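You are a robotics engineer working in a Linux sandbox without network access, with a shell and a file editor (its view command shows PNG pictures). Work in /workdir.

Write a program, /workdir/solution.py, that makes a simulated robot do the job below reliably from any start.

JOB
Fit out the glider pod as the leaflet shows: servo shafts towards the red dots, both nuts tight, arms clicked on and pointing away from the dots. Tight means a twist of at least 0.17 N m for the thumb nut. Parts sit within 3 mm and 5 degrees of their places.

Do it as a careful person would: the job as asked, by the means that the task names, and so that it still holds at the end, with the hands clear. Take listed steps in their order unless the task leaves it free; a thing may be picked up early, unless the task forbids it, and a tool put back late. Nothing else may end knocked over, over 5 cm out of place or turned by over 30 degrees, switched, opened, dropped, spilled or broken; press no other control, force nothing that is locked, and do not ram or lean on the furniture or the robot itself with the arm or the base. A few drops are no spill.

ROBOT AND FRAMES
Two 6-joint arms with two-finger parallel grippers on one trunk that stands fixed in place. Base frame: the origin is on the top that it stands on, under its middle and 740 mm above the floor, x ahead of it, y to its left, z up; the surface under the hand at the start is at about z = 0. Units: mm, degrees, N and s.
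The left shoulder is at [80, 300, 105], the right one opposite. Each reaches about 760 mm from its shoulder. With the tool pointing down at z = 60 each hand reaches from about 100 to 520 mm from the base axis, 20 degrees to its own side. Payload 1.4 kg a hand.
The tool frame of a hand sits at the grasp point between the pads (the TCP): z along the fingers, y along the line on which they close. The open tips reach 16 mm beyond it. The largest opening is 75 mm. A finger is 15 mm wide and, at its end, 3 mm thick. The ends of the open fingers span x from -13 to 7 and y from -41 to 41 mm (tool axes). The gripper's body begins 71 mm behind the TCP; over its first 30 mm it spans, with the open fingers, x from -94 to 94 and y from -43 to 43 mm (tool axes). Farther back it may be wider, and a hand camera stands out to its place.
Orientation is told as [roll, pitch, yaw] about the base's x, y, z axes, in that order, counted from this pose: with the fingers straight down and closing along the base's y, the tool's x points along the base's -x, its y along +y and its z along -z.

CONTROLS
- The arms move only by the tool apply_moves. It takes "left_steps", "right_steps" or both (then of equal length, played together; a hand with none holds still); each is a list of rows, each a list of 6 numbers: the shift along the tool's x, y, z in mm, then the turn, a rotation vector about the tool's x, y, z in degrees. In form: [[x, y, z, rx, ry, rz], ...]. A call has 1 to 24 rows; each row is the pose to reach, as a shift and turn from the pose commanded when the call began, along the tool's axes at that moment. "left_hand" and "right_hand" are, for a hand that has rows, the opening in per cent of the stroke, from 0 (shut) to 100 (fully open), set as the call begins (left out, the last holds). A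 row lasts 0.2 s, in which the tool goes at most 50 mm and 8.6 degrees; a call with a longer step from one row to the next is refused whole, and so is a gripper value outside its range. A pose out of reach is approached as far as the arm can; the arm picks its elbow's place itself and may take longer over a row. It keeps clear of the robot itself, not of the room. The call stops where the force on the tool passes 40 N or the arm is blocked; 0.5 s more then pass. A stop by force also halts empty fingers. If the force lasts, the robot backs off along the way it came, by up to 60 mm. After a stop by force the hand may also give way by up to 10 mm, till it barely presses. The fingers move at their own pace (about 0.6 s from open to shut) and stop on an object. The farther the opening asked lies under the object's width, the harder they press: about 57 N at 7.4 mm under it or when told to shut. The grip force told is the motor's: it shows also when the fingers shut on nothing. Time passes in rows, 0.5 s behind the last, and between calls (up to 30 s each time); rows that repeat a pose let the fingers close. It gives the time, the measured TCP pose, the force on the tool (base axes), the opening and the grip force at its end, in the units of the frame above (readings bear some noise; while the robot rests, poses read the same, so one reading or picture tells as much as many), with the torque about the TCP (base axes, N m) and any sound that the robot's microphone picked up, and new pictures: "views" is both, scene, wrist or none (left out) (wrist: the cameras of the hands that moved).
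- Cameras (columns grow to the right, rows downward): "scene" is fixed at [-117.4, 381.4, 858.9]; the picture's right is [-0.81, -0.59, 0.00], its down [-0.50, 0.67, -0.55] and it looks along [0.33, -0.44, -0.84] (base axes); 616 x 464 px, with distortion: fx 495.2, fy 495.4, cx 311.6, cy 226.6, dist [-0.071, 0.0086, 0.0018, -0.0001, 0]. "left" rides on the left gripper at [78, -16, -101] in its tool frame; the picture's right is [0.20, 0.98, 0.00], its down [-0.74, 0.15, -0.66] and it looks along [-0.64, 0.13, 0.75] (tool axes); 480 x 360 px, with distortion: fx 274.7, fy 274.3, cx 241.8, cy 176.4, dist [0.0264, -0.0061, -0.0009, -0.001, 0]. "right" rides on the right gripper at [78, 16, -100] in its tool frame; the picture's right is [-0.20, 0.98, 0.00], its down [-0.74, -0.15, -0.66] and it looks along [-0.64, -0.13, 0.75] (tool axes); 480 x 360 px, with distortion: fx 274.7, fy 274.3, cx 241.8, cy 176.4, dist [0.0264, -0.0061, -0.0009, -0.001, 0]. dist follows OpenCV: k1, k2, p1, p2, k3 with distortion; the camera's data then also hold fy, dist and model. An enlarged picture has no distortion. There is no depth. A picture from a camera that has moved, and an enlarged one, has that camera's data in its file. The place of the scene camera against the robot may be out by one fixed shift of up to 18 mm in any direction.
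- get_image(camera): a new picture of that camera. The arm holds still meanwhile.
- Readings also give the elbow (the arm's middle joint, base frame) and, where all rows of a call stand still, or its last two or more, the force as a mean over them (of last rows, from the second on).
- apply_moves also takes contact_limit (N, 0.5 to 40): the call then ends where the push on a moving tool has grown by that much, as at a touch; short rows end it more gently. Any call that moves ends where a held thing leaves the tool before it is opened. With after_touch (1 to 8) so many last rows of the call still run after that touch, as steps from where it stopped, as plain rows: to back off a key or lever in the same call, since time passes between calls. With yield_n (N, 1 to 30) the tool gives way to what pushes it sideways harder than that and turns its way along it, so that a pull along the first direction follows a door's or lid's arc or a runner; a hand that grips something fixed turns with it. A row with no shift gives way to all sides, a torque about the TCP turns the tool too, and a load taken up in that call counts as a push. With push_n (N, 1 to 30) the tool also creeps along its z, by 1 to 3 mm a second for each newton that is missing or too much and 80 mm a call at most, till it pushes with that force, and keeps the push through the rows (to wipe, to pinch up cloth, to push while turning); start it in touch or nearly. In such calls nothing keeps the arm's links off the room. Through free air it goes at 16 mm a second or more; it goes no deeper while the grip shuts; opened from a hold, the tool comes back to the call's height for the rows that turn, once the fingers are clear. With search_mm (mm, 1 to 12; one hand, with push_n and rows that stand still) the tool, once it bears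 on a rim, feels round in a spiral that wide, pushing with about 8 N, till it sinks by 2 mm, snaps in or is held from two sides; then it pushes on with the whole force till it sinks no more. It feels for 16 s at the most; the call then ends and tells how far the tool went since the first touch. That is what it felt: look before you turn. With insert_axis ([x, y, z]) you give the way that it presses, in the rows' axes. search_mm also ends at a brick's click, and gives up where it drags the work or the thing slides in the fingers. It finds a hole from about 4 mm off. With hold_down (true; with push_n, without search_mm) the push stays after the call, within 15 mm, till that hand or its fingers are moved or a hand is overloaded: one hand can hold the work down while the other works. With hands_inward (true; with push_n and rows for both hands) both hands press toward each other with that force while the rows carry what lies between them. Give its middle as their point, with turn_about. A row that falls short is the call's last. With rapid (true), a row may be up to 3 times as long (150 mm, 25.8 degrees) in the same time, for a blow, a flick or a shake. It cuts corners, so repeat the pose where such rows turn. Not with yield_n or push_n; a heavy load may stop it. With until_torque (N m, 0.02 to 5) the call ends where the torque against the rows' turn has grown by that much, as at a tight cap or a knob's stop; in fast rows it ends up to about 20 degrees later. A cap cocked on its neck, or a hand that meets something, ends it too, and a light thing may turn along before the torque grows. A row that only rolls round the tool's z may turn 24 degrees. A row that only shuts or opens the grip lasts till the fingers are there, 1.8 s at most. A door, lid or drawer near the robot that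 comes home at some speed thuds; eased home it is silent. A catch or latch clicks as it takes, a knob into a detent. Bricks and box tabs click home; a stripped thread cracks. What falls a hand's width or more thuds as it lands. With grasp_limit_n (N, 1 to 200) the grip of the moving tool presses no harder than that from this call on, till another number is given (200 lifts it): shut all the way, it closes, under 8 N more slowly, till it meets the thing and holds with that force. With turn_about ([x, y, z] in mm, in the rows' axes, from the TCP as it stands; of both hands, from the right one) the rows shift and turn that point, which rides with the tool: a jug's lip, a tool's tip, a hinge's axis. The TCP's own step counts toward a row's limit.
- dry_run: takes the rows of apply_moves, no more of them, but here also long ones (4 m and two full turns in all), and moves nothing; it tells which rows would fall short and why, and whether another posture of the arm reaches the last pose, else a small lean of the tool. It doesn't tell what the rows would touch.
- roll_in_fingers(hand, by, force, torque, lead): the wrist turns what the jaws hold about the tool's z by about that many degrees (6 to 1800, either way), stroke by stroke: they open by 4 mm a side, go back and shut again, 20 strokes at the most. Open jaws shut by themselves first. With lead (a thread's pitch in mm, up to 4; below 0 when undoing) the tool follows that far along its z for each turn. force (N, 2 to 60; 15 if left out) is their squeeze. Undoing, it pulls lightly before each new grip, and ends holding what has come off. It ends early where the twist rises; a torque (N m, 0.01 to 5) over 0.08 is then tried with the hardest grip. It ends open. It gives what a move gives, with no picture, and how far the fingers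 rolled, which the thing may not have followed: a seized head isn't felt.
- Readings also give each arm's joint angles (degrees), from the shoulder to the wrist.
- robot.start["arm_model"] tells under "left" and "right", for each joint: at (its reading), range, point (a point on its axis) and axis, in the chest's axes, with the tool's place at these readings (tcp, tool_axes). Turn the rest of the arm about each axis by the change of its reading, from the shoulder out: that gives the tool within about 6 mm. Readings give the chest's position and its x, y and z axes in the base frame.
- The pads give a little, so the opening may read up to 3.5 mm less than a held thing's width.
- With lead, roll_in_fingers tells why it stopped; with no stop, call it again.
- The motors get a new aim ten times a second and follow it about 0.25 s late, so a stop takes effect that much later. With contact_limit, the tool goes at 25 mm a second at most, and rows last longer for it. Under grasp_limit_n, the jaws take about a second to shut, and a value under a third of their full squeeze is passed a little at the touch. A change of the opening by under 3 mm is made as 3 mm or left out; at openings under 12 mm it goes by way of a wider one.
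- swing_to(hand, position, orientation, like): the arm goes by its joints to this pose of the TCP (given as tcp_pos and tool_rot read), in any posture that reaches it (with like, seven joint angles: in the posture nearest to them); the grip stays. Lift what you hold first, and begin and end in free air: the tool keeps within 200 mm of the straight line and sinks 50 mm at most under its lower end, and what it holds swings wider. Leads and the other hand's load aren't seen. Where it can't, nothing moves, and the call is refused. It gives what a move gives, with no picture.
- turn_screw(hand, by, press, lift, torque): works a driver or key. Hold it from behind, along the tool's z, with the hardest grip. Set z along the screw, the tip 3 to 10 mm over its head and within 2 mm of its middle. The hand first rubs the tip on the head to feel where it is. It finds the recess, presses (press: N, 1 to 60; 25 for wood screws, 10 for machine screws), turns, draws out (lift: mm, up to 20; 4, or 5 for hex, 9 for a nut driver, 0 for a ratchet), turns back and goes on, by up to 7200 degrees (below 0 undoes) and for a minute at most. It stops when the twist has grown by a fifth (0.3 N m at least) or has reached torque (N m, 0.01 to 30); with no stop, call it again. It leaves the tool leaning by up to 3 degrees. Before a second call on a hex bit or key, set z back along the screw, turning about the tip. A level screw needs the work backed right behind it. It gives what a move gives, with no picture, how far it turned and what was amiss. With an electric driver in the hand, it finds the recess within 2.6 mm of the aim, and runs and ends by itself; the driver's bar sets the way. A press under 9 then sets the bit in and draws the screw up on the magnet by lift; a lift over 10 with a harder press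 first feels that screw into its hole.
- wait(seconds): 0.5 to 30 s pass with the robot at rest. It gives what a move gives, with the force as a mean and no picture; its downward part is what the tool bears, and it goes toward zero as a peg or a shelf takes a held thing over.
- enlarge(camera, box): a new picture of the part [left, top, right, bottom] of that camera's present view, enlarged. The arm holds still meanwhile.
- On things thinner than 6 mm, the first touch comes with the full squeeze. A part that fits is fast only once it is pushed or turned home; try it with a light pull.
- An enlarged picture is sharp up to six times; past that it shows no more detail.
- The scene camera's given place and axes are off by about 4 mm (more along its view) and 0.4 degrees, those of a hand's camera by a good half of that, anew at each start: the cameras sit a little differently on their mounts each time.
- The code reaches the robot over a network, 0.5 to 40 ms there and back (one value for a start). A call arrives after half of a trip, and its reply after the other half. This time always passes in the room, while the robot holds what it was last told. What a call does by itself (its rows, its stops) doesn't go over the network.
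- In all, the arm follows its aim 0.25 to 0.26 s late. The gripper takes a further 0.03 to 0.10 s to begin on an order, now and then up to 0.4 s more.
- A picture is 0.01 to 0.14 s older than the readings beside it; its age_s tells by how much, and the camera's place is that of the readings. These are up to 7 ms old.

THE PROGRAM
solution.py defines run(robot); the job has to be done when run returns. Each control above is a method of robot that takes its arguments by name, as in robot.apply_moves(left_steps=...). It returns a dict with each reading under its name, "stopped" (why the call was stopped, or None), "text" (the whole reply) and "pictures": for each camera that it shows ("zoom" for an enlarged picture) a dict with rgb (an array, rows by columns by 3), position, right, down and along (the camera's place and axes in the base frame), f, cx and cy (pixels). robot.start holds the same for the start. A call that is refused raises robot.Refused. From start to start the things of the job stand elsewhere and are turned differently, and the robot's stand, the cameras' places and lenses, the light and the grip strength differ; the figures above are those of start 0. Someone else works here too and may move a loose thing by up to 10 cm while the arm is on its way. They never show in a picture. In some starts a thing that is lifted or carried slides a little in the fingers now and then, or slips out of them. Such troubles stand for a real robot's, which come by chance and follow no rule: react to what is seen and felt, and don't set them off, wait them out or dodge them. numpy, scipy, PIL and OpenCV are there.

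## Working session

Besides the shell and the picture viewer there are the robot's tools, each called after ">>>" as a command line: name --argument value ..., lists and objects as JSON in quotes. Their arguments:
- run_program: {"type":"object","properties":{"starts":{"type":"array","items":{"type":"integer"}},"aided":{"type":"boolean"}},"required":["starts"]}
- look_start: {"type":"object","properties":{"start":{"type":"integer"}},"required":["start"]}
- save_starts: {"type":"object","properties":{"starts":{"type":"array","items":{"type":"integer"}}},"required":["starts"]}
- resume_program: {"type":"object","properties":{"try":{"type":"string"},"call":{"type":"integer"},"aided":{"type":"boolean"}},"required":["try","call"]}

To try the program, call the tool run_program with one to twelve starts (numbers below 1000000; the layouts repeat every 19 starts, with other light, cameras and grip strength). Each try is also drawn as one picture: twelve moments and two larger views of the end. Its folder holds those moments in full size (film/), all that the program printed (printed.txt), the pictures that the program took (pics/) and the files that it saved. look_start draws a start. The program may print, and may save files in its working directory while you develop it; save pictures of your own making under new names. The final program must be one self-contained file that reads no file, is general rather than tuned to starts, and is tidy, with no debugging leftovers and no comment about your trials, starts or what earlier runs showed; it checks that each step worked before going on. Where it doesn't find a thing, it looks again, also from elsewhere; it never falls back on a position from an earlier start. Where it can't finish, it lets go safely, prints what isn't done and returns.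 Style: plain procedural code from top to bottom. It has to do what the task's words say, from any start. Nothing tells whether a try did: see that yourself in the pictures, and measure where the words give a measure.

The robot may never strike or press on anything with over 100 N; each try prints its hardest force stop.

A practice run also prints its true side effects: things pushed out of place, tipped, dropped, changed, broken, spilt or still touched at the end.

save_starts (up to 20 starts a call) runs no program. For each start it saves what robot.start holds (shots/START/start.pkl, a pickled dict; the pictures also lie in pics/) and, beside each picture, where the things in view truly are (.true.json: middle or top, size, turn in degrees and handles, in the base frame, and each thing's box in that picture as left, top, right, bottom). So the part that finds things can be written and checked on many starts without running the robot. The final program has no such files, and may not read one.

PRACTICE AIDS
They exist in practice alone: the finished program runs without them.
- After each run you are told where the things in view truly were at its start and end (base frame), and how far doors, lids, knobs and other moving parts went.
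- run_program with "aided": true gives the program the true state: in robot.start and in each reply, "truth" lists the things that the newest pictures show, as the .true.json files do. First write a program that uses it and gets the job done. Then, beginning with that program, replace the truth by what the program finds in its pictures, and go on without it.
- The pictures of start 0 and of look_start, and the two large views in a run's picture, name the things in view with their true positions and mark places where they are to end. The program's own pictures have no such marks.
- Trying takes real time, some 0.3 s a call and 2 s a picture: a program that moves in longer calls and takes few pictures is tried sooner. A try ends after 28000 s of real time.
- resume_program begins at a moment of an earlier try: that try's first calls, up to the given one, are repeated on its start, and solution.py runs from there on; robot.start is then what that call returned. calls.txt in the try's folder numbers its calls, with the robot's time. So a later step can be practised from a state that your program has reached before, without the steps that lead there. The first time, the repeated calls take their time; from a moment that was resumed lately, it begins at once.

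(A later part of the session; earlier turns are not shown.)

```bash
cd /workdir && cat src/g_fit.py src/h_main.py src/x_dev.py src/x_exp.py
```

```text
# ---------------------------------------------------------------- fitting the parts

PITCH, TIGHT = 0.8, 0.3   # of the thumb nuts, in mm and N m
# How far over its place a part stands when the fingers have brought it in, how far at most, and the push that gets it there.
ENTERED = {"servo": (1.8, 6, 10), "frame": (1.8, 5, 10), "nut": (6.5, 7.5, 6), "arm": (2.2, 2.2, 8), "battery": (2, 6, 10)}


def line_up(job, hand, pose):
    """Brings the held thing down to a pose close over the pod, by sight of both. Tells whether it could see them."""
    located, thing = False, hand.held
    stops = [shifted(z=height) for height in (8, 4, 2, 0, 0, 0)]
    if thing.kind == "frame":   # it hides the pod, which is therefore looked at from beside
        stops.insert(0, shifted(-55, 0, 10))
    for stop in stops:
        glide(job, hand, stop @ pose @ inv(thing.in_hand), 8)
        views = look(job, hand, middle_of(thing), 45)
        if not find_held(hand, views):
            return False
        located |= relocate(job, views)
        miss = as_step(inv(pose) @ thing.pose)
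        if stop[2, 3] < 4 and norm(miss[:2]) < 0.6 and abs(miss[3:]).max() < 0.6:
            break
    return located


def height_over(way):
    return way.thing.pose[2, 3] - way.pose[2, 3]


def snapped(job):
    """Tells whether a servo arm was heard to snap on, and not to pop off after that."""
    sounds = " ".join(job.heard)
    return max(sounds.rfind("snap"), sounds.rfind("click")) > sounds.rfind("pop")


def enter(job, way):
    """Lowers the part into its place, feeling for it where it keeps landing on a rim. Tells whether it went in."""
    hand, kind = way.hand, way.thing.kind
    snug, slack, force = ENTERED[kind]
    for attempt in range(5):
        if not holding(hand, way.grip) or not line_up(job, hand, raised(way.pose, DEPTHS[kind] + 2)):
            return False
        job.heard = []
        rise(job, hand, snug - 5.5 - height_over(way), 2.5)
        if height_over(way) > snug:
            push(job, hand, force)
        if height_over(way) > slack and attempt:
            push(job, hand, force, search_mm=4)
        ease_off(job, hand)
        if snapped(job) and kind == "arm" or height_over(way) < slack:
            return holding(hand, way.grip)
        rise(job, hand, DEPTHS[kind] + 12 - height_over(way), 4)
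    return False


def click_on(job, way):
    """Pushes the arm down its shaft till it snaps. Tells whether it did; if not, it is lifted off again."""
    hand = way.hand
    for force, options in ((14, {}), (20, {}), (8, {"search_mm": 3}), (23, {})):
        if not snapped(job) and holding(hand, way.grip):
            push(job, hand, force, **options)
    ease_off(job, hand)
    if snapped(job):
        return True
    lift_off(job, hand, true_tool(hand), way.grip)
    return False


def roll_range(hand, tool):
    """How far the tool can roll from this pose, backward and forward."""
    limits = []
    for step in (-5, 5):
        angle = 0
        while abs(angle) < 80 and solve(hand, tool @ shifted(rz=angle + step), 3) is not None:
            angle += step
        limits.append(angle)
    return limits


def roll_of(hand, tool):
    return yaw_of(inv(tool) @ true_tool(hand))


def roll_to(job, hand, tool, angle, **options):
    """Rolls about the axis of this pose to an angle from it. Tells whether it got there."""
    start = roll_of(hand, tool)
    angles = np.linspace(start, angle, int(abs(angle - start) / 7) + 2)[1:]
    path = [solve(hand, tool @ shifted(rz=one), 0) for one in angles]
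    return follow(job, hand, [joints for joints in path if joints is not None], **options)


def twist(job, hand, turn):
    """Rolls the tool by a few degrees. Gives the torque against it."""
    return act(job, hand, [(0, 0, 0, 0, 0, turn)] * 4)[hand.name + "_moment"][2]


def screw_down(job, way):
    """Turns the nut that the hand holds on its stud, stroke by stroke. Tells whether it got tight."""
    hand, height = way.hand, height_over(way)
    back, forth = roll_range(hand, raised(way.pose, height / 2) @ way.grip.pose)
    hand.held, way.thing.state, idle = None, "loose", []
    for _ in range(3600 // (forth - back) + 2):
        tool = raised(way.pose, height) @ way.grip.pose
        start = roll_of(hand, tool)
        free = roll_to(job, hand, raised(tool, -1), forth, until_torque=0.15)
        if free:
            idle.append(twist(job, hand, 1))
        while not free and roll_of(hand, tool) < forth and holding(hand, way.grip):
            if twist(job, hand, 3) > np.median(idle or [0.1]) + TIGHT:
                return True
        height = max(0, height - PITCH * (roll_of(hand, tool) - start) / 360)
        stand(job, hand, 1, way.grip.width + 10)
        roll_to(job, hand, tool, back)
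        glide(job, hand, tool @ shifted(rz=back))
        stand(job, hand, 1, 0)
        if not holding(hand, way.grip):
            break
    return False


def in_place(job, hand, thing, goal):
    """Looks how a part lies on the pod, if need be from several sides. Tells whether that is as it should."""
    play, tilt = 1.5 if thing.kind == "battery" else 0.1, 0.1 if thing.kind in FLAT else 2
    tool = true_tool(hand)
    for turn in (0, 25, -25):
        if turn and not travel(job, hand, lifted(hand, tool @ shifted(rz=turn))):
            continue
        thing.pose = goal
        views = look(job, hand, carried(goal, (0, 0, HEIGHTS[thing.kind])), 45)
        relocate(job, views)
        fits = [fit(views, OUTLINES[thing.kind], goal, (play, play, 3, tilt, tilt, 3), reach, solids_of(job.things)) for reach in (3, 1.5)]
        one = max(fits, key=lambda fitted: fitted.hits)
        thing.pose, miss = one.pose, as_step(inv(goal) @ one.pose)
        if one.share > KNOWN[thing.kind] - 0.05 and norm(miss[:2]) < 2.8 and abs(miss[2]) < 2.2 and abs(miss[3:]).max() < 4:
            return True
    return False


def tighten_again(job, way):
    """Takes hold of a nut on its stud anew and turns it on, twice if need be. Tells whether it is tight and in its place."""
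    thing, hand, tool = way.thing, way.hand, way.pose @ way.grip.pose
    for _ in range(2):
        if hover(job, hand, tool, way.grip) and come_near(job, hand, raised(tool, 5), way.grip):
            relocate(job, look(job, hand, middle_of(thing), 45))
            thing.pose = raised(way.pose, np.clip(height_over(way), 0, 6))
            if grasp(job, hand, thing.pose @ way.grip.pose, way.grip):
                tight = screw_down(job, way)
                let_go(job, hand, way.grip)
                if in_place(job, hand, thing, way.pose) and tight:
                    return True
    return False


def install(job, way):
    """Takes the held part to the pod and makes it fast. Tells whether it is in its place."""
    thing, hand = way.thing, way.hand
    over = lifted(hand, raised(way.pose, DEPTHS[thing.kind] + 14) @ inv(thing.in_hand), 0)
    if not travel(job, hand, over) or not enter(job, way) or thing.kind == "arm" and not click_on(job, way):
        return False
    tight = thing.kind != "nut" or screw_down(job, way)
    let_go(job, hand, way.grip)
    return in_place(job, hand, thing, way.pose) and tight or thing.kind == "nut" and tighten_again(job, way)


# ---------------------------------------------------------------- the job

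def choose(job, kind, goal):
    """The best way to bring a loose part of this kind to the goal; where there is none, it looks around anew."""
    for turned in (6, -10, 14, None):
        loose = [thing for thing in job.things if thing.kind == kind and thing.state == "loose"]
        doubtful = [thing for thing in job.things if thing.kind == kind and thing.state == "doubtful"]
        for things in ([thing for thing in loose if apart(thing.pose, goal) < 20], loose, doubtful):
            ways = [way for way in (plan(job, thing, goal) for thing in things) if way]
            if ways:
                return min(ways, key=lambda way: way.cost)
        if turned is not None:
            for hand in job.hands:
                views = survey(job, hand, turned)
                map_table(job, views)
                search(job, hand, kind, views)
    raise Unfinished("no %s is to be found within reach" % kind)


def empty_hand(job, way):
    """Sets down what is still in the fingers, or forgets what has left them."""
    thing, hand = way.thing, way.hand
    if hand.held and hand.width > SHUT:
        ease_off(job, hand)
        if thing.kind == "arm" and not thing.lie:   # it is safer on the table than on its holder's thin peg
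            spares = put_downs(job, thing, [(0, hand, way.grip)], (0, 0, 0), free_places(job, thing, thing.pose[:3, 3]))
            way.origin = next((spare.pose for spare in spares), way.origin)
    for _ in range(2):
        if hand.held and hand.width > SHUT:
            put_down(job, way, way.origin)
    if hand.held and hand.width > SHUT:
        raise Unfinished("the %s can't be set down" % thing.kind)
    if hand.held:
        forget(job, thing)
        hand.held = None


def fit_part(job, kind, goal):
    """Brings one part to its place, by stops on the table where it needs another grip. Gives the way that did it."""
    job.tried = []
    for _ in range(16):
        way = job.way = choose(job, kind, goal)
        attempt = way.hand, way.thing.pose @ way.grip.pose
        if way.aim == "drag":
            drag(job, way)
        elif not pick(job, way):
            job.tried.append(attempt)
        elif way.aim == "fit":
            if install(job, way):
                way.thing.state = "fitted"
                return way
            job.tried.append(attempt)
        elif put_down(job, way, way.pose):
            continue
        empty_hand(job, way)
        look_around(job, way.hand, way.thing)
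    raise Unfinished("the %s doesn't go into its place" % kind)


def fit_out(job):
    """Takes the leaflet's steps in their order, and looks at the end whether all that shows is still in its place."""
    ways = []
    for kind, goal in goals(job.pod.pose):
        ways.append(fit_part(job, kind, goal))
        nuts = [way for way in ways if way.thing.kind == "nut"]
        if kind == "nut" and len(nuts) == len(STUDS):   # the frame settles under the second nut, which may slacken the first
            if not tighten_again(job, nuts[0]):
                raise Unfinished("the first nut doesn't stay tight")
            nuts[0].thing.state = "fitted"
    for way in ways[len(POCKETS):-1]:
        if not hover(job, way.hand, way.pose @ way.grip.pose, way.grip) or not in_place(job, way.hand, way.thing, way.pose):
            way.thing.state = "loose"
    if any(way.thing.state != "fitted" for way in ways):
        raise Unfinished("not all parts are seen to have stayed in their places")


def new_job(robot):
    return SimpleNamespace(
        robot=robot, hands=[new_hand(robot.start, name) for name in ("left", "right")], things=[], heard=[], tried=[], way=None,
        shown=np.zeros((len(LEVELS), *MAP_SHAPE), bool), clear=np.zeros((len(LEVELS), *MAP_SHAPE), bool),
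        bright=np.zeros(MAP_SHAPE, bool), leaflet_distance=np.full(MAP_SHAPE, 500.0))


def run(robot):
    job = new_job(robot)
    try:
        take_stock(job)
        fit_out(job)
        print("The pod is fitted out.")
    except (Unfinished, robot.Refused) as trouble:
        fitted = [thing.kind for thing in job.things if thing.state == "fitted"]
        missing = ["%s (%d)" % (kind, count - fitted.count(kind)) for kind, count in COUNTS.items() if fitted.count(kind) < count]
        print("Stopped: %s. Not fitted: %s." % (trouble, ", ".join(missing)))
    for hand in job.hands:
        try:
            if hand.held:
                empty_hand(job, job.way)
            park(job, hand)
        except (Unfinished, robot.Refused) as trouble:
            print("The %s hand stays where it is: %s." % (hand.name, trouble))


import pickle,time,sys,os
np.set_printoptions(precision=2,suppress=True,linewidth=200)
VIEWS=[];NCALL=[0];LAST={};FITS=[]
def say(*a): print(*[('%.2f'%x if isinstance(x,float) else x) for x in a],file=LOG,flush=True)
LOG=open('log.txt','w')
class Spy:
    def __init__(s,r): s.r=r;s.start=r.start;s.Refused=r.Refused
    def __getattr__(s,n):
        def f(**k):
            NCALL[0]+=1;rep=getattr(s.r,n)(**k)
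            if 'truth' in rep and rep['truth']: LAST['truth']=rep['truth']
            if 't' in rep: LAST['reply']={a:b for a,b in rep.items() if a!='pictures'}
            extra=[l for l in rep['text'].split('\n') if not l.strip().startswith(('t:','left_','right_','chest','left joints allow','right joints allow','stops so far')) and l.strip()] if 't' in rep else []
            if rep.get('stopped') or extra: say('  #%d'%NCALL[0],n,'STOP' if rep.get('stopped') else '',rep.get('stopped') or '',' | '.join(extra)[:500])
            return rep
        return f
_look=look
def look(*a,**k):
    v=_look(*a,**k);VIEWS.append([SimpleNamespace(**{**vars(x),'rgb':None,'channels':None,'hand':x.hand.name,'hidden':cv2.imencode('.png',x.hidden.astype(np.uint8))[1]}) for x in v])
    for x in v: x.index=len(VIEWS)-1
    return v
_fit=fit
def fit(views,outline,guess,spread,reach,solids=(),pivot=np.eye(4)):
    f=_fit(views,outline,guess,spread,reach,solids,pivot);who=sys._getframe(1).f_code.co_name
    if who not in('<listcomp>','spot','<genexpr>'):
        say('    v%d'%views[0].index,who,'sh',float(f.share),f.hits,as_step(inv(guess@pivot)@f.pose@pivot))
        FITS.append(dict(view=views[0].index,who=who,cams=[v.camera for v in views],outline=outline,guess=guess,spread=spread,reach=reach,solids=list(solids),pivot=pivot,pose=f.pose))
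    return f
def dump(job):
    r=job.robot;job.robot=None;pickle.dump((VIEWS,FITS,job),open('views.pkl','wb'));job.robot=r
def checkpoint(job,*more):
    r=job.robot;job.robot=None;pickle.dump((job,more),open('ck_%d.pkl'%NCALL[0],'wb'));job.robot=r;say('CK',NCALL[0])
def restore(robot,run,call):
    job,more=pickle.load(open('/workdir/runs/%s/ck_%d.pkl'%(run,call),'rb'));job.robot=Spy(robot);NCALL[0]=call
    if 'left_tcp_pos' in robot.start: [take_readings(h,robot.start) for h in job.hands]
    return (job,*more)
def state(hand,tag='',goal=None):
    r=LAST['reply'];h=hand.name
    say('  #%d'%NCALL[0],tag,'' if goal is None else as_step(inv(goal)@true_tool(hand)@(hand.held.in_hand if hand.held else np.eye(4))),'F',np.array(r[h+'_ft_force']),'M',np.array(r[h+'_moment']),'w',r[h+'_gripper_width'],r[h+'_grasp_force'],'t',r['t'])
def truth(name):
    for t in LAST.get('truth',[]):
        if name in t['name']: say('     truth',t['name'],t['centre'],t['yaw'],t['tilt'],t['foot_top_z'])
def spy(name,after):
    f=globals()[name]
    def g(*a,**k):
        r=f(*a,**k);after(r,*a,**k);return r
    globals()[name]=g
spy('twist',lambda r,job,hand,turn: say('    twist',turn,r,hand.width))
spy('choose',lambda w,job,kind,goal: say('WAY #%d'%NCALL[0],kind,w.hand.name,w.grip.width,w.grip.lean,{'fit':True,'stop':False,'drag':'drag'}[w.aim],'o%d'%w.grip.opening,w.thing.pose[:3,3],float(yaw_of(w.thing.pose)),'' if not w.thing.lie else 'TURN' if abs(w.pose[2,:3]-w.thing.pose[2,:3]).max()>0.01 else 'MOVE'))
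spy('pick',lambda r,job,w: state(w.hand,'pick %s'%r))
spy('line_up',lambda r,job,h,p: state(h,'lined %s'%r,p))
spy('push',lambda r,job,h,f,**k: state(h,'push %s %s'%(f,k or ''),LAST.get('goal',np.eye(4))))
spy('enter',lambda r,job,w: state(w.hand,'enter %s'%r,w.pose))
spy('screw_down',lambda r,job,w: say('  screw',r))
spy('click_on',lambda r,job,w: state(w.hand,'click %s'%r,LAST['goal']))
spy('tighten_again',lambda r,job,w: say('  again',r))
_stand=stand
def stand(job,hand,rows,opening=None,**k):
    z=true_tool(hand)[2,3];r=_stand(job,hand,rows,opening,**k);fr=sys._getframe(1)
    if fr.f_code.co_name=='grasp' and opening==0: say('    shut dz',float(z-fr.f_locals['tool'][2,3]),as_step(inv(fr.f_locals['tool'])@true_tool(hand))[:3],hand.width)
    return r
spy('come_near',lambda r,job,h,tool,g: state(h,'near %s %s'%(r,h.joints),raised(tool,g.over)))
_glide=glide
def glide(job,hand,target,*a,**k):
    r=_glide(job,hand,target,*a,**k)
    if sys._getframe(1).f_code.co_name=='grasp' and norm(true_tool(hand)[:3,3]-target[:3,3])>3: state(hand,'  off %s'%hand.joints,target)
    return r
spy('in_place',lambda r,job,h,t,g: say('  in_place',r,as_step(inv(g)@t.pose)))
spy('survey',lambda r,job,h,*a: say('  survey',h.name))
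spy('take_stock',lambda r,job: (say('stock',[(t.kind+'?'*(t.state=='doubtful'),*np.round(t.pose[:2,3]).astype(int).tolist()) for t in job.things]),checkpoint(job)))
spy('fit_part',lambda r,job,k,g: (job.__dict__.setdefault('done',[]).append(r),checkpoint(job)))
_install=install
def install(job,way): LAST['goal']=way.pose;return _install(job,way)
_new_job=new_job
def new_job(robot):
    if RESUME:
        job=restore(robot,*RESUME)[0];job.heard=[]
    else: job=_new_job(Spy(robot))
    LAST['job']=job;return job
_take_stock=take_stock
def take_stock(job):
    if not RESUME: _take_stock(job)
_fit_part=fit_part
def fit_part(job,kind,goal):
    for w in getattr(job,'done',[]):
        if w.thing.kind==kind and apart(w.pose,goal)<15: return w
    return _fit_part(job,kind,goal)
_tighten_again=tighten_again
def tighten_again(job,way): return any(w.thing.kind=='arm' for w in getattr(job,'done',[])) or _tighten_again(job,way)
_run=run
def run(robot):
    try: _run(robot)
    except Exception:
        import traceback;say(traceback.format_exc());print('CRASH',traceback.format_exc()[-300:])
    finally: dump(LAST['job']);say('END',NCALL[0])

spy('low_route',lambda p,job,h,end: say('  low', None if p is None else ' '.join('%d'%carried(posed(h,j),hand_points(h.width,h.held))[:,2].min() for j in p)))
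spy('look_around',lambda r,job,h,p: (say('  around',[(t.kind+'?'*(t.state=='doubtful')+'~'*bool(t.lie),*np.round(t.pose[:3,3]).astype(int).tolist()) for t in job.things if t.state!='fitted']),checkpoint(job)))

_passable=passable
def passable(job,hand,path):
    r=_passable(job,hand,path)
    if not r and sys._getframe(1).f_code.co_name=='low_route': say('  impassable')
    return r
def lie_text(one): return '%s sh %.2f at %s'%('up' if one.lie is None else tuple(int(x) for x in one.lie.turn),one.share,one.pose[:3,3].round())
_lie_at=lie_at
def lie_at(views,kind,point):
    one=_lie_at(views,kind,point);LAST['lie']=lie_text(one);say('    lie',sys._getframe(1).f_code.co_name,len(views),kind,LAST['lie']);return one
_find_tumbled=find_tumbled
def find_tumbled(view,thing):
    p=thing.pose;r=_find_tumbled(view,thing);say('    tumbled v%d'%view.index,r,thing.pose[:3,3]-p[:3,3]);return r
spy('put_down',lambda r,job,w,p: state(w.hand,'put %s at %s'%(r,p[:3,3].round())))
spy('drag',lambda r,job,w: state(w.hand,'dragged to %s'%w.pose[:3,3].round()))
```

```bash
cd /workdir && cat src/d_motion.py src/c_vision.py
```

```text
# ---------------------------------------------------------------- moving

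CLEAR_HEIGHT = 98   # over everything on the table but the leaflet
FIXTURES = [solid((-50, 50), (-50, 50), (0, 100)), solid((-25, 25), (-25, 25), (0, 900)),
            solid((0, 110), (250, 350), (0, 110)), solid((0, 110), (-350, -250), (0, 110))]
BODY = np.array([(x, y, -71) for x in np.linspace(-94, 6, 5) for y in (-43, 0, 43)]   # the gripper, its camera and the wrist
                + [(x, y, z) for x, z in ((30, -105), (60, -100), (84, -93), (100, -108), (-130, -140)) for y in (-30, 0, 30)])
CELL, MAP_CORNER, MAP_SHAPE = 4.0, np.array([-40.0, -640.0]), (200, 320)
LEVELS = np.arange(0, 90, 10)
BOX = np.array([(x, y, z) for x in (-1, 0, 1) for y in (-1, 1) for z in (-1, 1)])


class Unfinished(Exception):
    """The job can't be carried on."""


def cells_of(points):
    return np.round((np.asarray(points)[..., :2] - MAP_CORNER) / CELL).astype(np.int32)


def on_map(grid, points):
    cells = np.clip(cells_of(points), 0, np.array(MAP_SHAPE) - 1)
    return grid[cells[..., 0], cells[..., 1]]


def footprint(pose, half):
    """The cells of the map under a solid."""
    corners = cv2.convexHull(np.ascontiguousarray(cells_of(carried(pose, BOX * half))[:, ::-1]))
    return cv2.fillConvexPoly(np.zeros(MAP_SHAPE, np.uint8), corners, 1) > 0


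def widened(grid, margin):
    return cv2.dilate(grid, cv2.getStructuringElement(cv2.MORPH_ELLIPSE, (2 * round(margin / CELL) + 1,) * 2))


def solids_of(things):
    return [one for thing in things if thing.state != "doubtful" for one in solids_at(thing.kind, thing.pose)]


def hand_points(width, held=None):
    """Points all over the gripper and what it holds, in the tool frame."""
    corners = np.vstack([finger_sections(width, side)[:-1] for side in (-1, 1)])
    points = [BODY, corners.reshape(-1, 3), (corners[:, :2] + corners[:, 2:]).reshape(-1, 3) / 2]
    if held:
        points += [carried(pose, BOX * half) for pose, half in solids_at(held.kind, held.in_hand)]
    return np.vstack(points)


def clearances(job, points, apart_from=None):
    """How far each of these points is from the things, the robot's fixed parts and the leaning leaflet."""
    least = on_map(job.leaflet_distance, points - 0.45 * points[:, 2:] * (1, 0, 0))
    for pose, half in FIXTURES + solids_of(t for t in job.things if t is not apart_from and t.state != "held"):
        beyond = abs(carried(inv(pose), points)) - half
        least = np.minimum(least, norm(np.maximum(beyond, 0), axis=1) + np.minimum(beyond.max(1), 0))
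    return least


def clearance(job, points, apart_from=None):
    return clearances(job, points, apart_from).min()


def act(job, hand, rows, opening=None, **options):
    """One call of apply_moves; the opening is in mm."""
    if opening is not None:
        options[hand.name + "_hand"] = float(np.clip(opening / 0.75, 0, 100))
    options[hand.name + "_steps"] = [[float(value) for value in row] for row in rows]
    reply = job.robot.apply_moves(**options)
    take_readings(hand, reply)
    job.heard += [line for line in reply["text"].splitlines() if line.strip().startswith("heard")]
    return reply


def stand(job, hand, rows, opening=None, **options):
    return act(job, hand, np.zeros((rows, 6)), opening, **options)


def trace(job, hand, corners, pace, opening=None, **options):
    """Goes from the first of these poses, where it is, through the others, at most so many mm a row. Tells whether it got to their end."""
    poses = corners[:1]
    for corner in corners[1:]:
        last, step = poses[-1], as_step(inv(poses[-1]) @ corner)
        count = int(max(norm(step[:3]) / pace, norm(step[3:]) / 7.2)) + 1
        poses += [last @ shifted(*step * (k + 1) / count) for k in range(count)]
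    for first in range(0, len(poses) - 1, 24):
        rows = [as_step(inv(poses[first]) @ pose) for pose in poses[first + 1:first + 25]]
        if act(job, hand, rows, opening, **options)["stopped"]:
            return False
    return True


def glide(job, hand, target, pace=12, **options):
    """Takes the true tool straight to a near pose."""
    return trace(job, hand, [true_tool(hand), target], pace, **options)


def rise(job, hand, height, pace=6):
    """Takes the tool straight up, or with a height below 0 down."""
    return glide(job, hand, raised(true_tool(hand), height), pace)


def push(job, hand, force, **options):
    """Presses straight down with this force."""
    return stand(job, hand, 8, push_n=force, insert_axis=(-true_tool(hand)[2, :3]).tolist(), **options)


def ease_off(job, hand):
    """Takes the push off what the tool bears on."""
    for _ in range(6):
        force = stand(job, hand, 2)[hand.name + "_ft_force"][2]
        if force < 3:
            break
        rise(job, hand, force, 4)


def follow(job, hand, path, opening=None, pace=48, **options):
    """Goes through joint angles row by row."""
    return trace(job, hand, [chain(hand, joints)[0] for joints in [hand.joints] + path], pace, opening, **options)


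def passable(job, hand, path):
    """Asks the robot, which keeps its arms off itself and off each other, whether it would go through these joint angles."""
    picked = [path[k] for k in np.unique(np.linspace(0, len(path) - 1, 24).round().astype(int))]
    rows = [as_step(inv(chain(hand, hand.joints)[0]) @ chain(hand, joints)[0]).tolist() for joints in picked]
    return "fall short" not in job.robot.dry_run(**{hand.name + "_steps": rows})["text"]


def lifted(hand, pose, height=CLEAR_HEIGHT):
    """The joint angles over a pose with hand and load above a height.

    The tool leans out where the wrist needs it, and fingers that point at the arm's base are drawn back from it.
    """
    outward = shifted(rz=bearing(hand, pose[:3, 3]))[:3, 0]
    points, way = hand_points(hand.width, hand.held), outward * max(0, -pose[:3, 2] @ outward) + (0, 0, 1)
    for lean in range(0, 60, 5):
        leaned = turned_about(carried(pose, (0, 0, 35)), lean * np.cross(outward, (0, 0, 1))) @ pose
        joints = solve(hand, shifted(*way * max(0, height - carried(leaned, points)[:, 2].min())) @ leaned, 1.5)
        if joints is not None:
            return joints
    return None


def posed(hand, joints):
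    posture = chain(hand, joints)
    return true_pose(hand, posture, posture[0])


def between(hand, start, end):
    """Joint angles row by row from one posture to another, with a soft start and end."""
    poses = [chain(hand, start + (end - start) * share)[0] for share in np.linspace(0, 1, 7)]
    steps = np.array([as_step(inv(a) @ b) for a, b in zip(poses, poses[1:])])
    count = int(6 * max(norm(steps[:, :3], axis=1).max() / 34, norm(steps[:, 3:], axis=1).max() / 6.2)) + 1
    shares = np.linspace(0, 1, count + 1)[1:]
    return [start + (end - start) * (share - 0.04 * np.sin(2 * np.pi * share)) for share in shares]


def route(job, hand, end):
    """Joint angles row by row: those that lead up, and those that lead across by the freest way and down to the end."""
    points, best = hand_points(75, hand.held), None
    for height, drawn_in in ((0, False), (0, True), (25, False), (25, True)):
        ends = [lifted(hand, posed(hand, joints), CLEAR_HEIGHT + height) for joints in (hand.joints, end)]
        if ends[1] is None:
            continue
        if ends[0] is None:   # at the edge of its range, the arm is lifted from the shoulder
            ends[0] = hand.joints - (0, 18, 0, 0, 0, 0)
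        if drawn_in:
            ends[1:1] = [np.r_[joints[0], 0, 100, 70, 90, joints[5]] for joints in ends]
        across = [joints for a, b in zip(ends, ends[1:]) for joints in between(hand, a, b)]
        room = min(clearance(job, carried(posed(hand, joints), points)) for joints in across)
        if best is None or room > best[0] + 3:
            best = room, between(hand, hand.joints, ends[0]), across + between(hand, ends[-1], end)
        if room > 12:
            break
    if best is None:
        raise Unfinished("the %s arm finds no way" % hand.name)
    return best[1:]


def terrain(job):
    """The least height at which a load passes each place."""
    heights = job.heights
    for pose, half in FIXTURES + solids_of(thing for thing in job.things if thing.state != "held"):
        heights = np.maximum(heights, footprint(pose, half) * carried(pose, BOX * half)[:, 2].max())
    return widened(heights, 12) + 14


def tracks(hand, heights, start, end):
    """Level tracks from one place to another, each by way of a third; short ones over the bare table come first."""
    price, found = 0.2 + np.clip((widened(heights, 16) - 20) / 45, 0, 1), []
    for turn in range(-40, 101, 5):
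        for radius in range(200, 501, 30):
            corners = np.array([start, carried(shifted(*hand.points[0], rz=-hand.side * turn), (radius, 0, 0))[:2], end])
            lengths = np.r_[0, np.cumsum(norm(np.diff(corners, axis=0), axis=1))]
            along = np.linspace(0, lengths[-1], int(lengths[-1] / 14) + 2)
            track = np.array([np.interp(along, lengths, values) for values in corners.T]).T
            found.append((on_map(price, track).mean() * lengths[-1], track))
    return [track for _, track in sorted(found, key=lambda one: one[0])]


def low_route(job, hand, end):
    """Joint angles row by row that take a load to the end as low as may be, where a fall would do no harm; or None."""
    heights, points = terrain(job), hand_points(hand.width, hand.held)
    ranked = tracks(hand, heights, true_tool(hand)[:2, 3], posed(hand, end)[:2, 3])
    for track in (ranked[k] for k in (0, 2, 5, 10, 20, 40)):
        poses = [posed(hand, joints) for joints in np.linspace(hand.joints, end, len(track))]
        poses = [shifted(*place, rz=bearing(hand, place) - bearing(hand, pose[:3, 3])) @ shifted(*-pose[:3, 3]) @ pose
                 for pose, place in zip(poses, track)]
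        needs = [(on_map(heights, there) - there[:, 2]).max() for there in (carried(pose, points) for pose in poses)]
        path = [lifted(hand, raised(pose, need), 0) for pose, need in zip(poses, maximum_filter1d(needs, 3))] + [end]
        if all(joints is not None and clearance(job, carried(posed(hand, joints), points)) > 6 for joints in path[:-1]):
            if passable(job, hand, path):
                return path
    return None


def travel(job, hand, end, opening=None):
    """Takes the arm to these joint angles; the fingers move once they are clear. Tells whether it got there."""
    if end is None:
        return False
    low = hand.held and low_route(job, hand, end)
    if low:
        return follow(job, hand, low, pace=24)
    up, onward = route(job, hand, end)
    if opening is None or len(up) < 2 and abs(up[0] - hand.joints).max() < 1:
        return follow(job, hand, up + onward, opening)
    return follow(job, hand, up) and follow(job, hand, onward, opening)


def station(hand, inward, radius, height, roll):
    """The joint angles with the fingers down, by their bearing from the arm's base and their roll, both counted inward."""
    wrist = shifted(*hand.points[0][:2], height, rz=-hand.side * inward) @ shifted(radius + 44, rz=-hand.side * roll)
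    return lifted(hand, wrist @ shifted(-44) @ DOWN)


def park(job, hand):
    end = station(hand, -25, 190, 145, 0)
    if end is not None and abs(hand.joints - end).max() > 8:
        travel(job, hand, end)


def park_other(job, hand):
    park(job, job.hands[hand is job.hands[0]])


# ---------------------------------------------------------------- fitting outlines to pictures

def pixels(view, points):
    """Where points, given in the camera's frame, lie in its picture."""
    depth = np.maximum(points[..., 2], 1.0)
    x, y = points[..., 0] / depth, points[..., 1] / depth
    k1, k2, p1, p2, _ = view.dist
    r2 = np.minimum(x * x + y * y, 2.0)
    grow = 1 + k1 * r2 + k2 * r2 * r2
    u = x * grow + 2 * p1 * x * y + p2 * (r2 + 2 * x * x)
    v = y * grow + 2 * p2 * x * y + p1 * (r2 + 2 * y * y)
    return np.stack([view.fx * u + view.cx, view.fy * v + view.cy], -1)


def with_yellowness(rgb):
    """The picture with a fourth channel, in which brass stands out however light or dark it mirrors."""
    return np.dstack([rgb, 110 * np.log((rgb[..., 1] + 40) / (rgb[..., 2] + 40))])


def new_view(picture, camera):
    rgb = picture["rgb"].astype(np.float32)
    return SimpleNamespace(
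        rgb=rgb, channels=with_yellowness(rgb), camera=camera, fx=picture["f"], fy=picture.get("fy", picture["f"]),
        cx=picture["cx"], cy=picture["cy"], dist=np.asarray(picture.get("dist", np.zeros(5)), float), hidden=None)


def in_sight(view, uv, border=3):
    """Which of these pixels lie in the picture and are not covered by the hand."""
    rows, columns = view.rgb.shape[:2]
    u, v = uv[..., 0], uv[..., 1]
    inside = (u > border) & (u < columns - 1 - border) & (v > border) & (v < rows - 1 - border)
    if view.hidden is not None:
        inside &= ~view.hidden[np.clip(v, 0, rows - 1).astype(int), np.clip(u, 0, columns - 1).astype(int)]
    return inside


def shows(view, point):
    seen = carried(inv(view.camera), point)
    return seen[2] > 20 and in_sight(view, pixels(view, seen))


def covered_by_hand(view, tool, width):
    """The part of the picture that the fingers and the gripper's body cover."""
    hulls = [[(x, y, z) for x in (-62, 4) for y in (-70, 70) for z in (-58, -100)]]
    for side in (-1, 1):
        sections = finger_sections(width, side)
        hulls += [np.vstack(pair) for pair in zip(sections, sections[1:])]
    mask = np.zeros(view.rgb.shape[:2], np.uint8)
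    for hull in hulls:
        corners = cv2.convexHull(pixels(view, carried(inv(view.camera) @ tool, hull)).astype(np.int32))
        cv2.fillConvexPoly(mask, corners, 1)
    return cv2.dilate(mask, np.ones((round(view.fx / 110) * 2 + 1,) * 2, np.uint8)) > 0


def behind(points, eye, solids):
    """Which points are hidden from the eye by one of the solids."""
    hidden = np.zeros(len(points), bool)
    for pose, half in solids:
        start, end = carried(inv(pose), points), carried(inv(pose), eye)
        way = np.where(abs(end - start) < 1e-6, 1e-6, end - start)
        one, other = (0.7 - half - start) / way, (half - 0.7 - start) / way
        enter, leave = np.minimum(one, other).max(1), np.maximum(one, other).min(1)
        hidden |= (enter < leave) & (leave > 0) & (enter < 1)
    return hidden


def edge_places(view, outline, pose):
    """The outline's points as the view sees them: in the thing's frame, in pixels, the way inward and pixels per mm."""
    to_camera = inv(view.camera) @ pose
    eye = inv(to_camera)[:3, 3]
    points, along, inward = outline[:, 0:3].copy(), outline[:, 3:6], outline[:, 6:9]
    facing = ((eye - points) * inward).sum(1) < 0
    points[:, 2] = np.where(facing, outline[:, 9], points[:, 2])
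    seen = carried(to_camera, points)
    uv = pixels(view, seen)
    tangent = pixels(view, carried(to_camera, points + 0.1 * along)) - uv
    across = tangent[:, ::-1] * (1, -1) / np.maximum(norm(tangent, axis=1), 1e-9)[:, None]
    zoom = ((pixels(view, carried(to_camera, points + 0.1 * inward)) - uv) * across).sum(1) / 0.1
    return points, uv, across * np.sign(zoom)[:, None], abs(zoom)


def visible_part(view, outline, pose, solids):
    points, uv, _, zoom = edge_places(view, outline, pose)
    depth = carried(inv(view.camera) @ pose, points)[:, 2]
    clear = ~behind(carried(pose, points), view.camera[:3, 3], solids)
    return outline[clear & in_sight(view, uv) & (depth > 20) & (zoom * depth > 0.25 * view.fx)]


def find_edges(view, uv, across, colours, reach):
    """How far inward from each pixel, within its reach, the colour changes most as expected; and by how much."""
    steps = np.linspace(-1, 1, 25)[None] * reach[:, None]
    half = np.maximum(0.9, reach / 10)[:, None]
    sideways = across[:, ::-1] * (1, -1)
    change = 0
    for sign in (1, -1):
        for lane in (-1, 0, 1):
            at = (uv + lane * sideways)[:, None] + across[:, None] * (steps + sign * half)[..., None]
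            samples = cv2.remap(view.channels, at.astype(np.float32), None, cv2.INTER_LINEAR, borderMode=cv2.BORDER_REPLICATE)
            change = change + sign * samples / 3
    rise = np.where(colours.any(1)[:, None], np.einsum("nsc,nc->ns", change, colours), norm(change[..., :3], axis=2) / 2)
    favoured = rise * (1 - 0.4 * np.linspace(-1, 1, 25) ** 2)
    peak = np.zeros(rise.shape, bool)
    peak[:, 1:-1] = (rise[:, 1:-1] >= rise[:, :-2]) & (rise[:, 1:-1] >= rise[:, 2:])
    best = np.clip(np.argmax(np.where(peak, favoured, -1e9), 1), 1, 23)
    row = np.arange(len(uv))
    before, top, after = rise[row, best - 1], rise[row, best], rise[row, best + 1]
    fine = np.clip(0.5 * (before - after) / np.minimum(before - 2 * top + after, -1e-6), -1, 1)
    return steps[row, best] + fine * reach / 12, np.where(peak[row, best], top, 0)


def fit(views, outline, guess, spread, reach, solids=(), pivot=np.eye(4)):
    """Moves a thing from its guessed pose till its outline lies on the edges in the views.

    spread tells how far it may be off along and about the axes of the pivot (a pose in its own frame), and
    reach (mm) how far edges are looked for at first. Points behind the solids are left out.
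    Gives the pose, the share of the points in sight that found their edge, and their number.
    """
    pose, stiffness = guess, 1 / np.asarray(spread, float) ** 2
    reaches = [reach * 0.6 ** k for k in range(9) if reach * 0.6 ** k > 0.9] + [0.8, 0.8]
    nudges = [pivot @ shifted(*step) @ inv(pivot) for step in np.eye(6) * 0.01]
    parts = [visible_part(view, outline, guess, solids) for view in views]
    for reach in reaches:
        slopes, misses, scales = [], [], []
        for view, part in zip(views, parts):
            if not len(part):
                continue
            points, uv, across, zoom = edge_places(view, part, pose)
            span = np.maximum(reach * zoom, 2.0)
            offset, rise = find_edges(view, uv, across, part[:, 10:], span)
            good = (rise > 9) & in_sight(view, uv)
            to_camera = inv(view.camera) @ pose
            moved = [((pixels(view, carried(to_camera @ nudge, points)) - uv) * across).sum(1) / 0.01 for nudge in nudges]
            slopes.append(np.array(moved).T[good])
            misses.append(offset[good])
            scales.append(span[good] / 4)
        if sum(map(len, misses)) < 6:
            return SimpleNamespace(pose=guess, share=0.0, hits=0)
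        slopes, misses, scales = np.vstack(slopes), np.concatenate(misses), np.concatenate(scales)
        strayed, step = as_step(inv(guess @ pivot) @ pose @ pivot), np.zeros(6)
        for soften in (3, 2, 1.3, 1, 1):
            weights = 1 / (1 + ((misses - slopes @ step) / (scales * soften)) ** 2) ** 2 / scales ** 2
            step = np.linalg.solve(slopes.T @ (slopes * weights[:, None]) + np.diag(stiffness),
                                   slopes.T @ (weights * misses) - stiffness * strayed)
        pose = pose @ pivot @ shifted(*step) @ inv(pivot)
    hits = int((abs(misses - slopes @ step) < 1.5 * scales).sum())
    return SimpleNamespace(pose=pose, share=hits / sum(map(len, parts)), hits=hits)


# ---------------------------------------------------------------- spotting things in a picture

def on_plane(view, uv, height):
    """Where the lines of sight through these pixels meet a level plane."""
    matrix = np.array([[view.fx, 0, view.cx], [0, view.fy, view.cy], [0, 0, 1]])
    flat = cv2.undistortPoints(np.asarray(uv, float).reshape(-1, 1, 2), matrix, view.dist)[:, 0]
    rays = np.c_[flat, np.ones(len(flat))] @ view.camera[:3, :3].T
    return view.camera[:3, 3] + rays * ((height - view.camera[2, 3]) / np.minimum(rays[:, 2], -0.05))[:, None]


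def whiteness(rgb):
    return rgb.min(2)


def redness(rgb):
    return (rgb[..., 0] - rgb[..., 1]) / (rgb[..., 0] + rgb[..., 1] + 20)


def brassiness(rgb):
    return (rgb[..., 0] - rgb[..., 2]) / (rgb[..., 0] + rgb[..., 2] + 20)


def patches(view, measure, levels, height, size):
    """The poses on the table under level patches or holes of this length and width."""
    values, found = measure(cv2.GaussianBlur(view.rgb, (0, 0), 0.7)), []
    for level in levels:
        for contour in cv2.findContours((values > level).astype(np.uint8), cv2.RETR_LIST, cv2.CHAIN_APPROX_SIMPLE)[0]:
            if cv2.contourArea(contour) < 25 or not in_sight(view, contour[:, 0], 0).all():
                continue
            (x, y), sides, angle = cv2.minAreaRect(on_plane(view, contour, height)[:, :2].astype(np.float32))
            pose = shifted(x, y, rz=angle if sides[0] > sides[1] else angle + 90)
            fitting = (abs(np.sort(sides)[::-1] - size) < 2 + 0.25 * np.array(size)).all()
            if fitting and norm(view.camera[:2, 3] - (x, y)) < 450 and all(apart(pose, other) > 2 for other in found):
                found.append(pose)
    return found


# How each kind shows: a measure of colour, its levels, the patch's height and size, and the thing's poses from there.
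WHITE_LEVELS = (190, 160, 130, 100, 220)
MARKS = {
    "pod": (whiteness, (100, 70, 130), DECK, (40.6, 20.6),
            [shifted(rz=turn) @ shifted(y=y) for turn in (0, 180) for y in POCKETS]),
    "servo": (whiteness, WHITE_LEVELS, 39, (19, 16), [shifted(rz=turn) @ shifted(8) for turn in (0, 90, 180, 270)]),
    "frame": (redness, (0.3,), 2, (41, 20), [shifted(0, y, rz=90) for y in POCKETS]),
    "nut": (brassiness, (0.3, 0.12, 0.5), 11, (26, 23), [shifted()]),
    "arm": (whiteness, WHITE_LEVELS, 8, (34, 14), [shifted(rz=turn) @ shifted(10.5) for turn in (0, 180)]),
    "battery": (whiteness, WHITE_LEVELS, 29, (42, 18), [shifted()]),
}


def spot(view, kind, floor=0, spread=(4, 4, 3, 0.7, 0.7, 8)):
    """The fits of this kind's outline at all patches that could belong to it, standing at the height of the floor."""
    measure, levels, height, size, offsets = MARKS[kind]
    found = []
    for patch in patches(view, measure, levels, floor + height, size):
        fits = [fit([view], OUTLINES[kind], guess, spread, 4, solids_at(kind, guess))
                for guess in (raised(patch @ offset, floor) for offset in offsets)]
        found.append(max(fits, key=lambda one: one.hits * one.share))
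    return found
```

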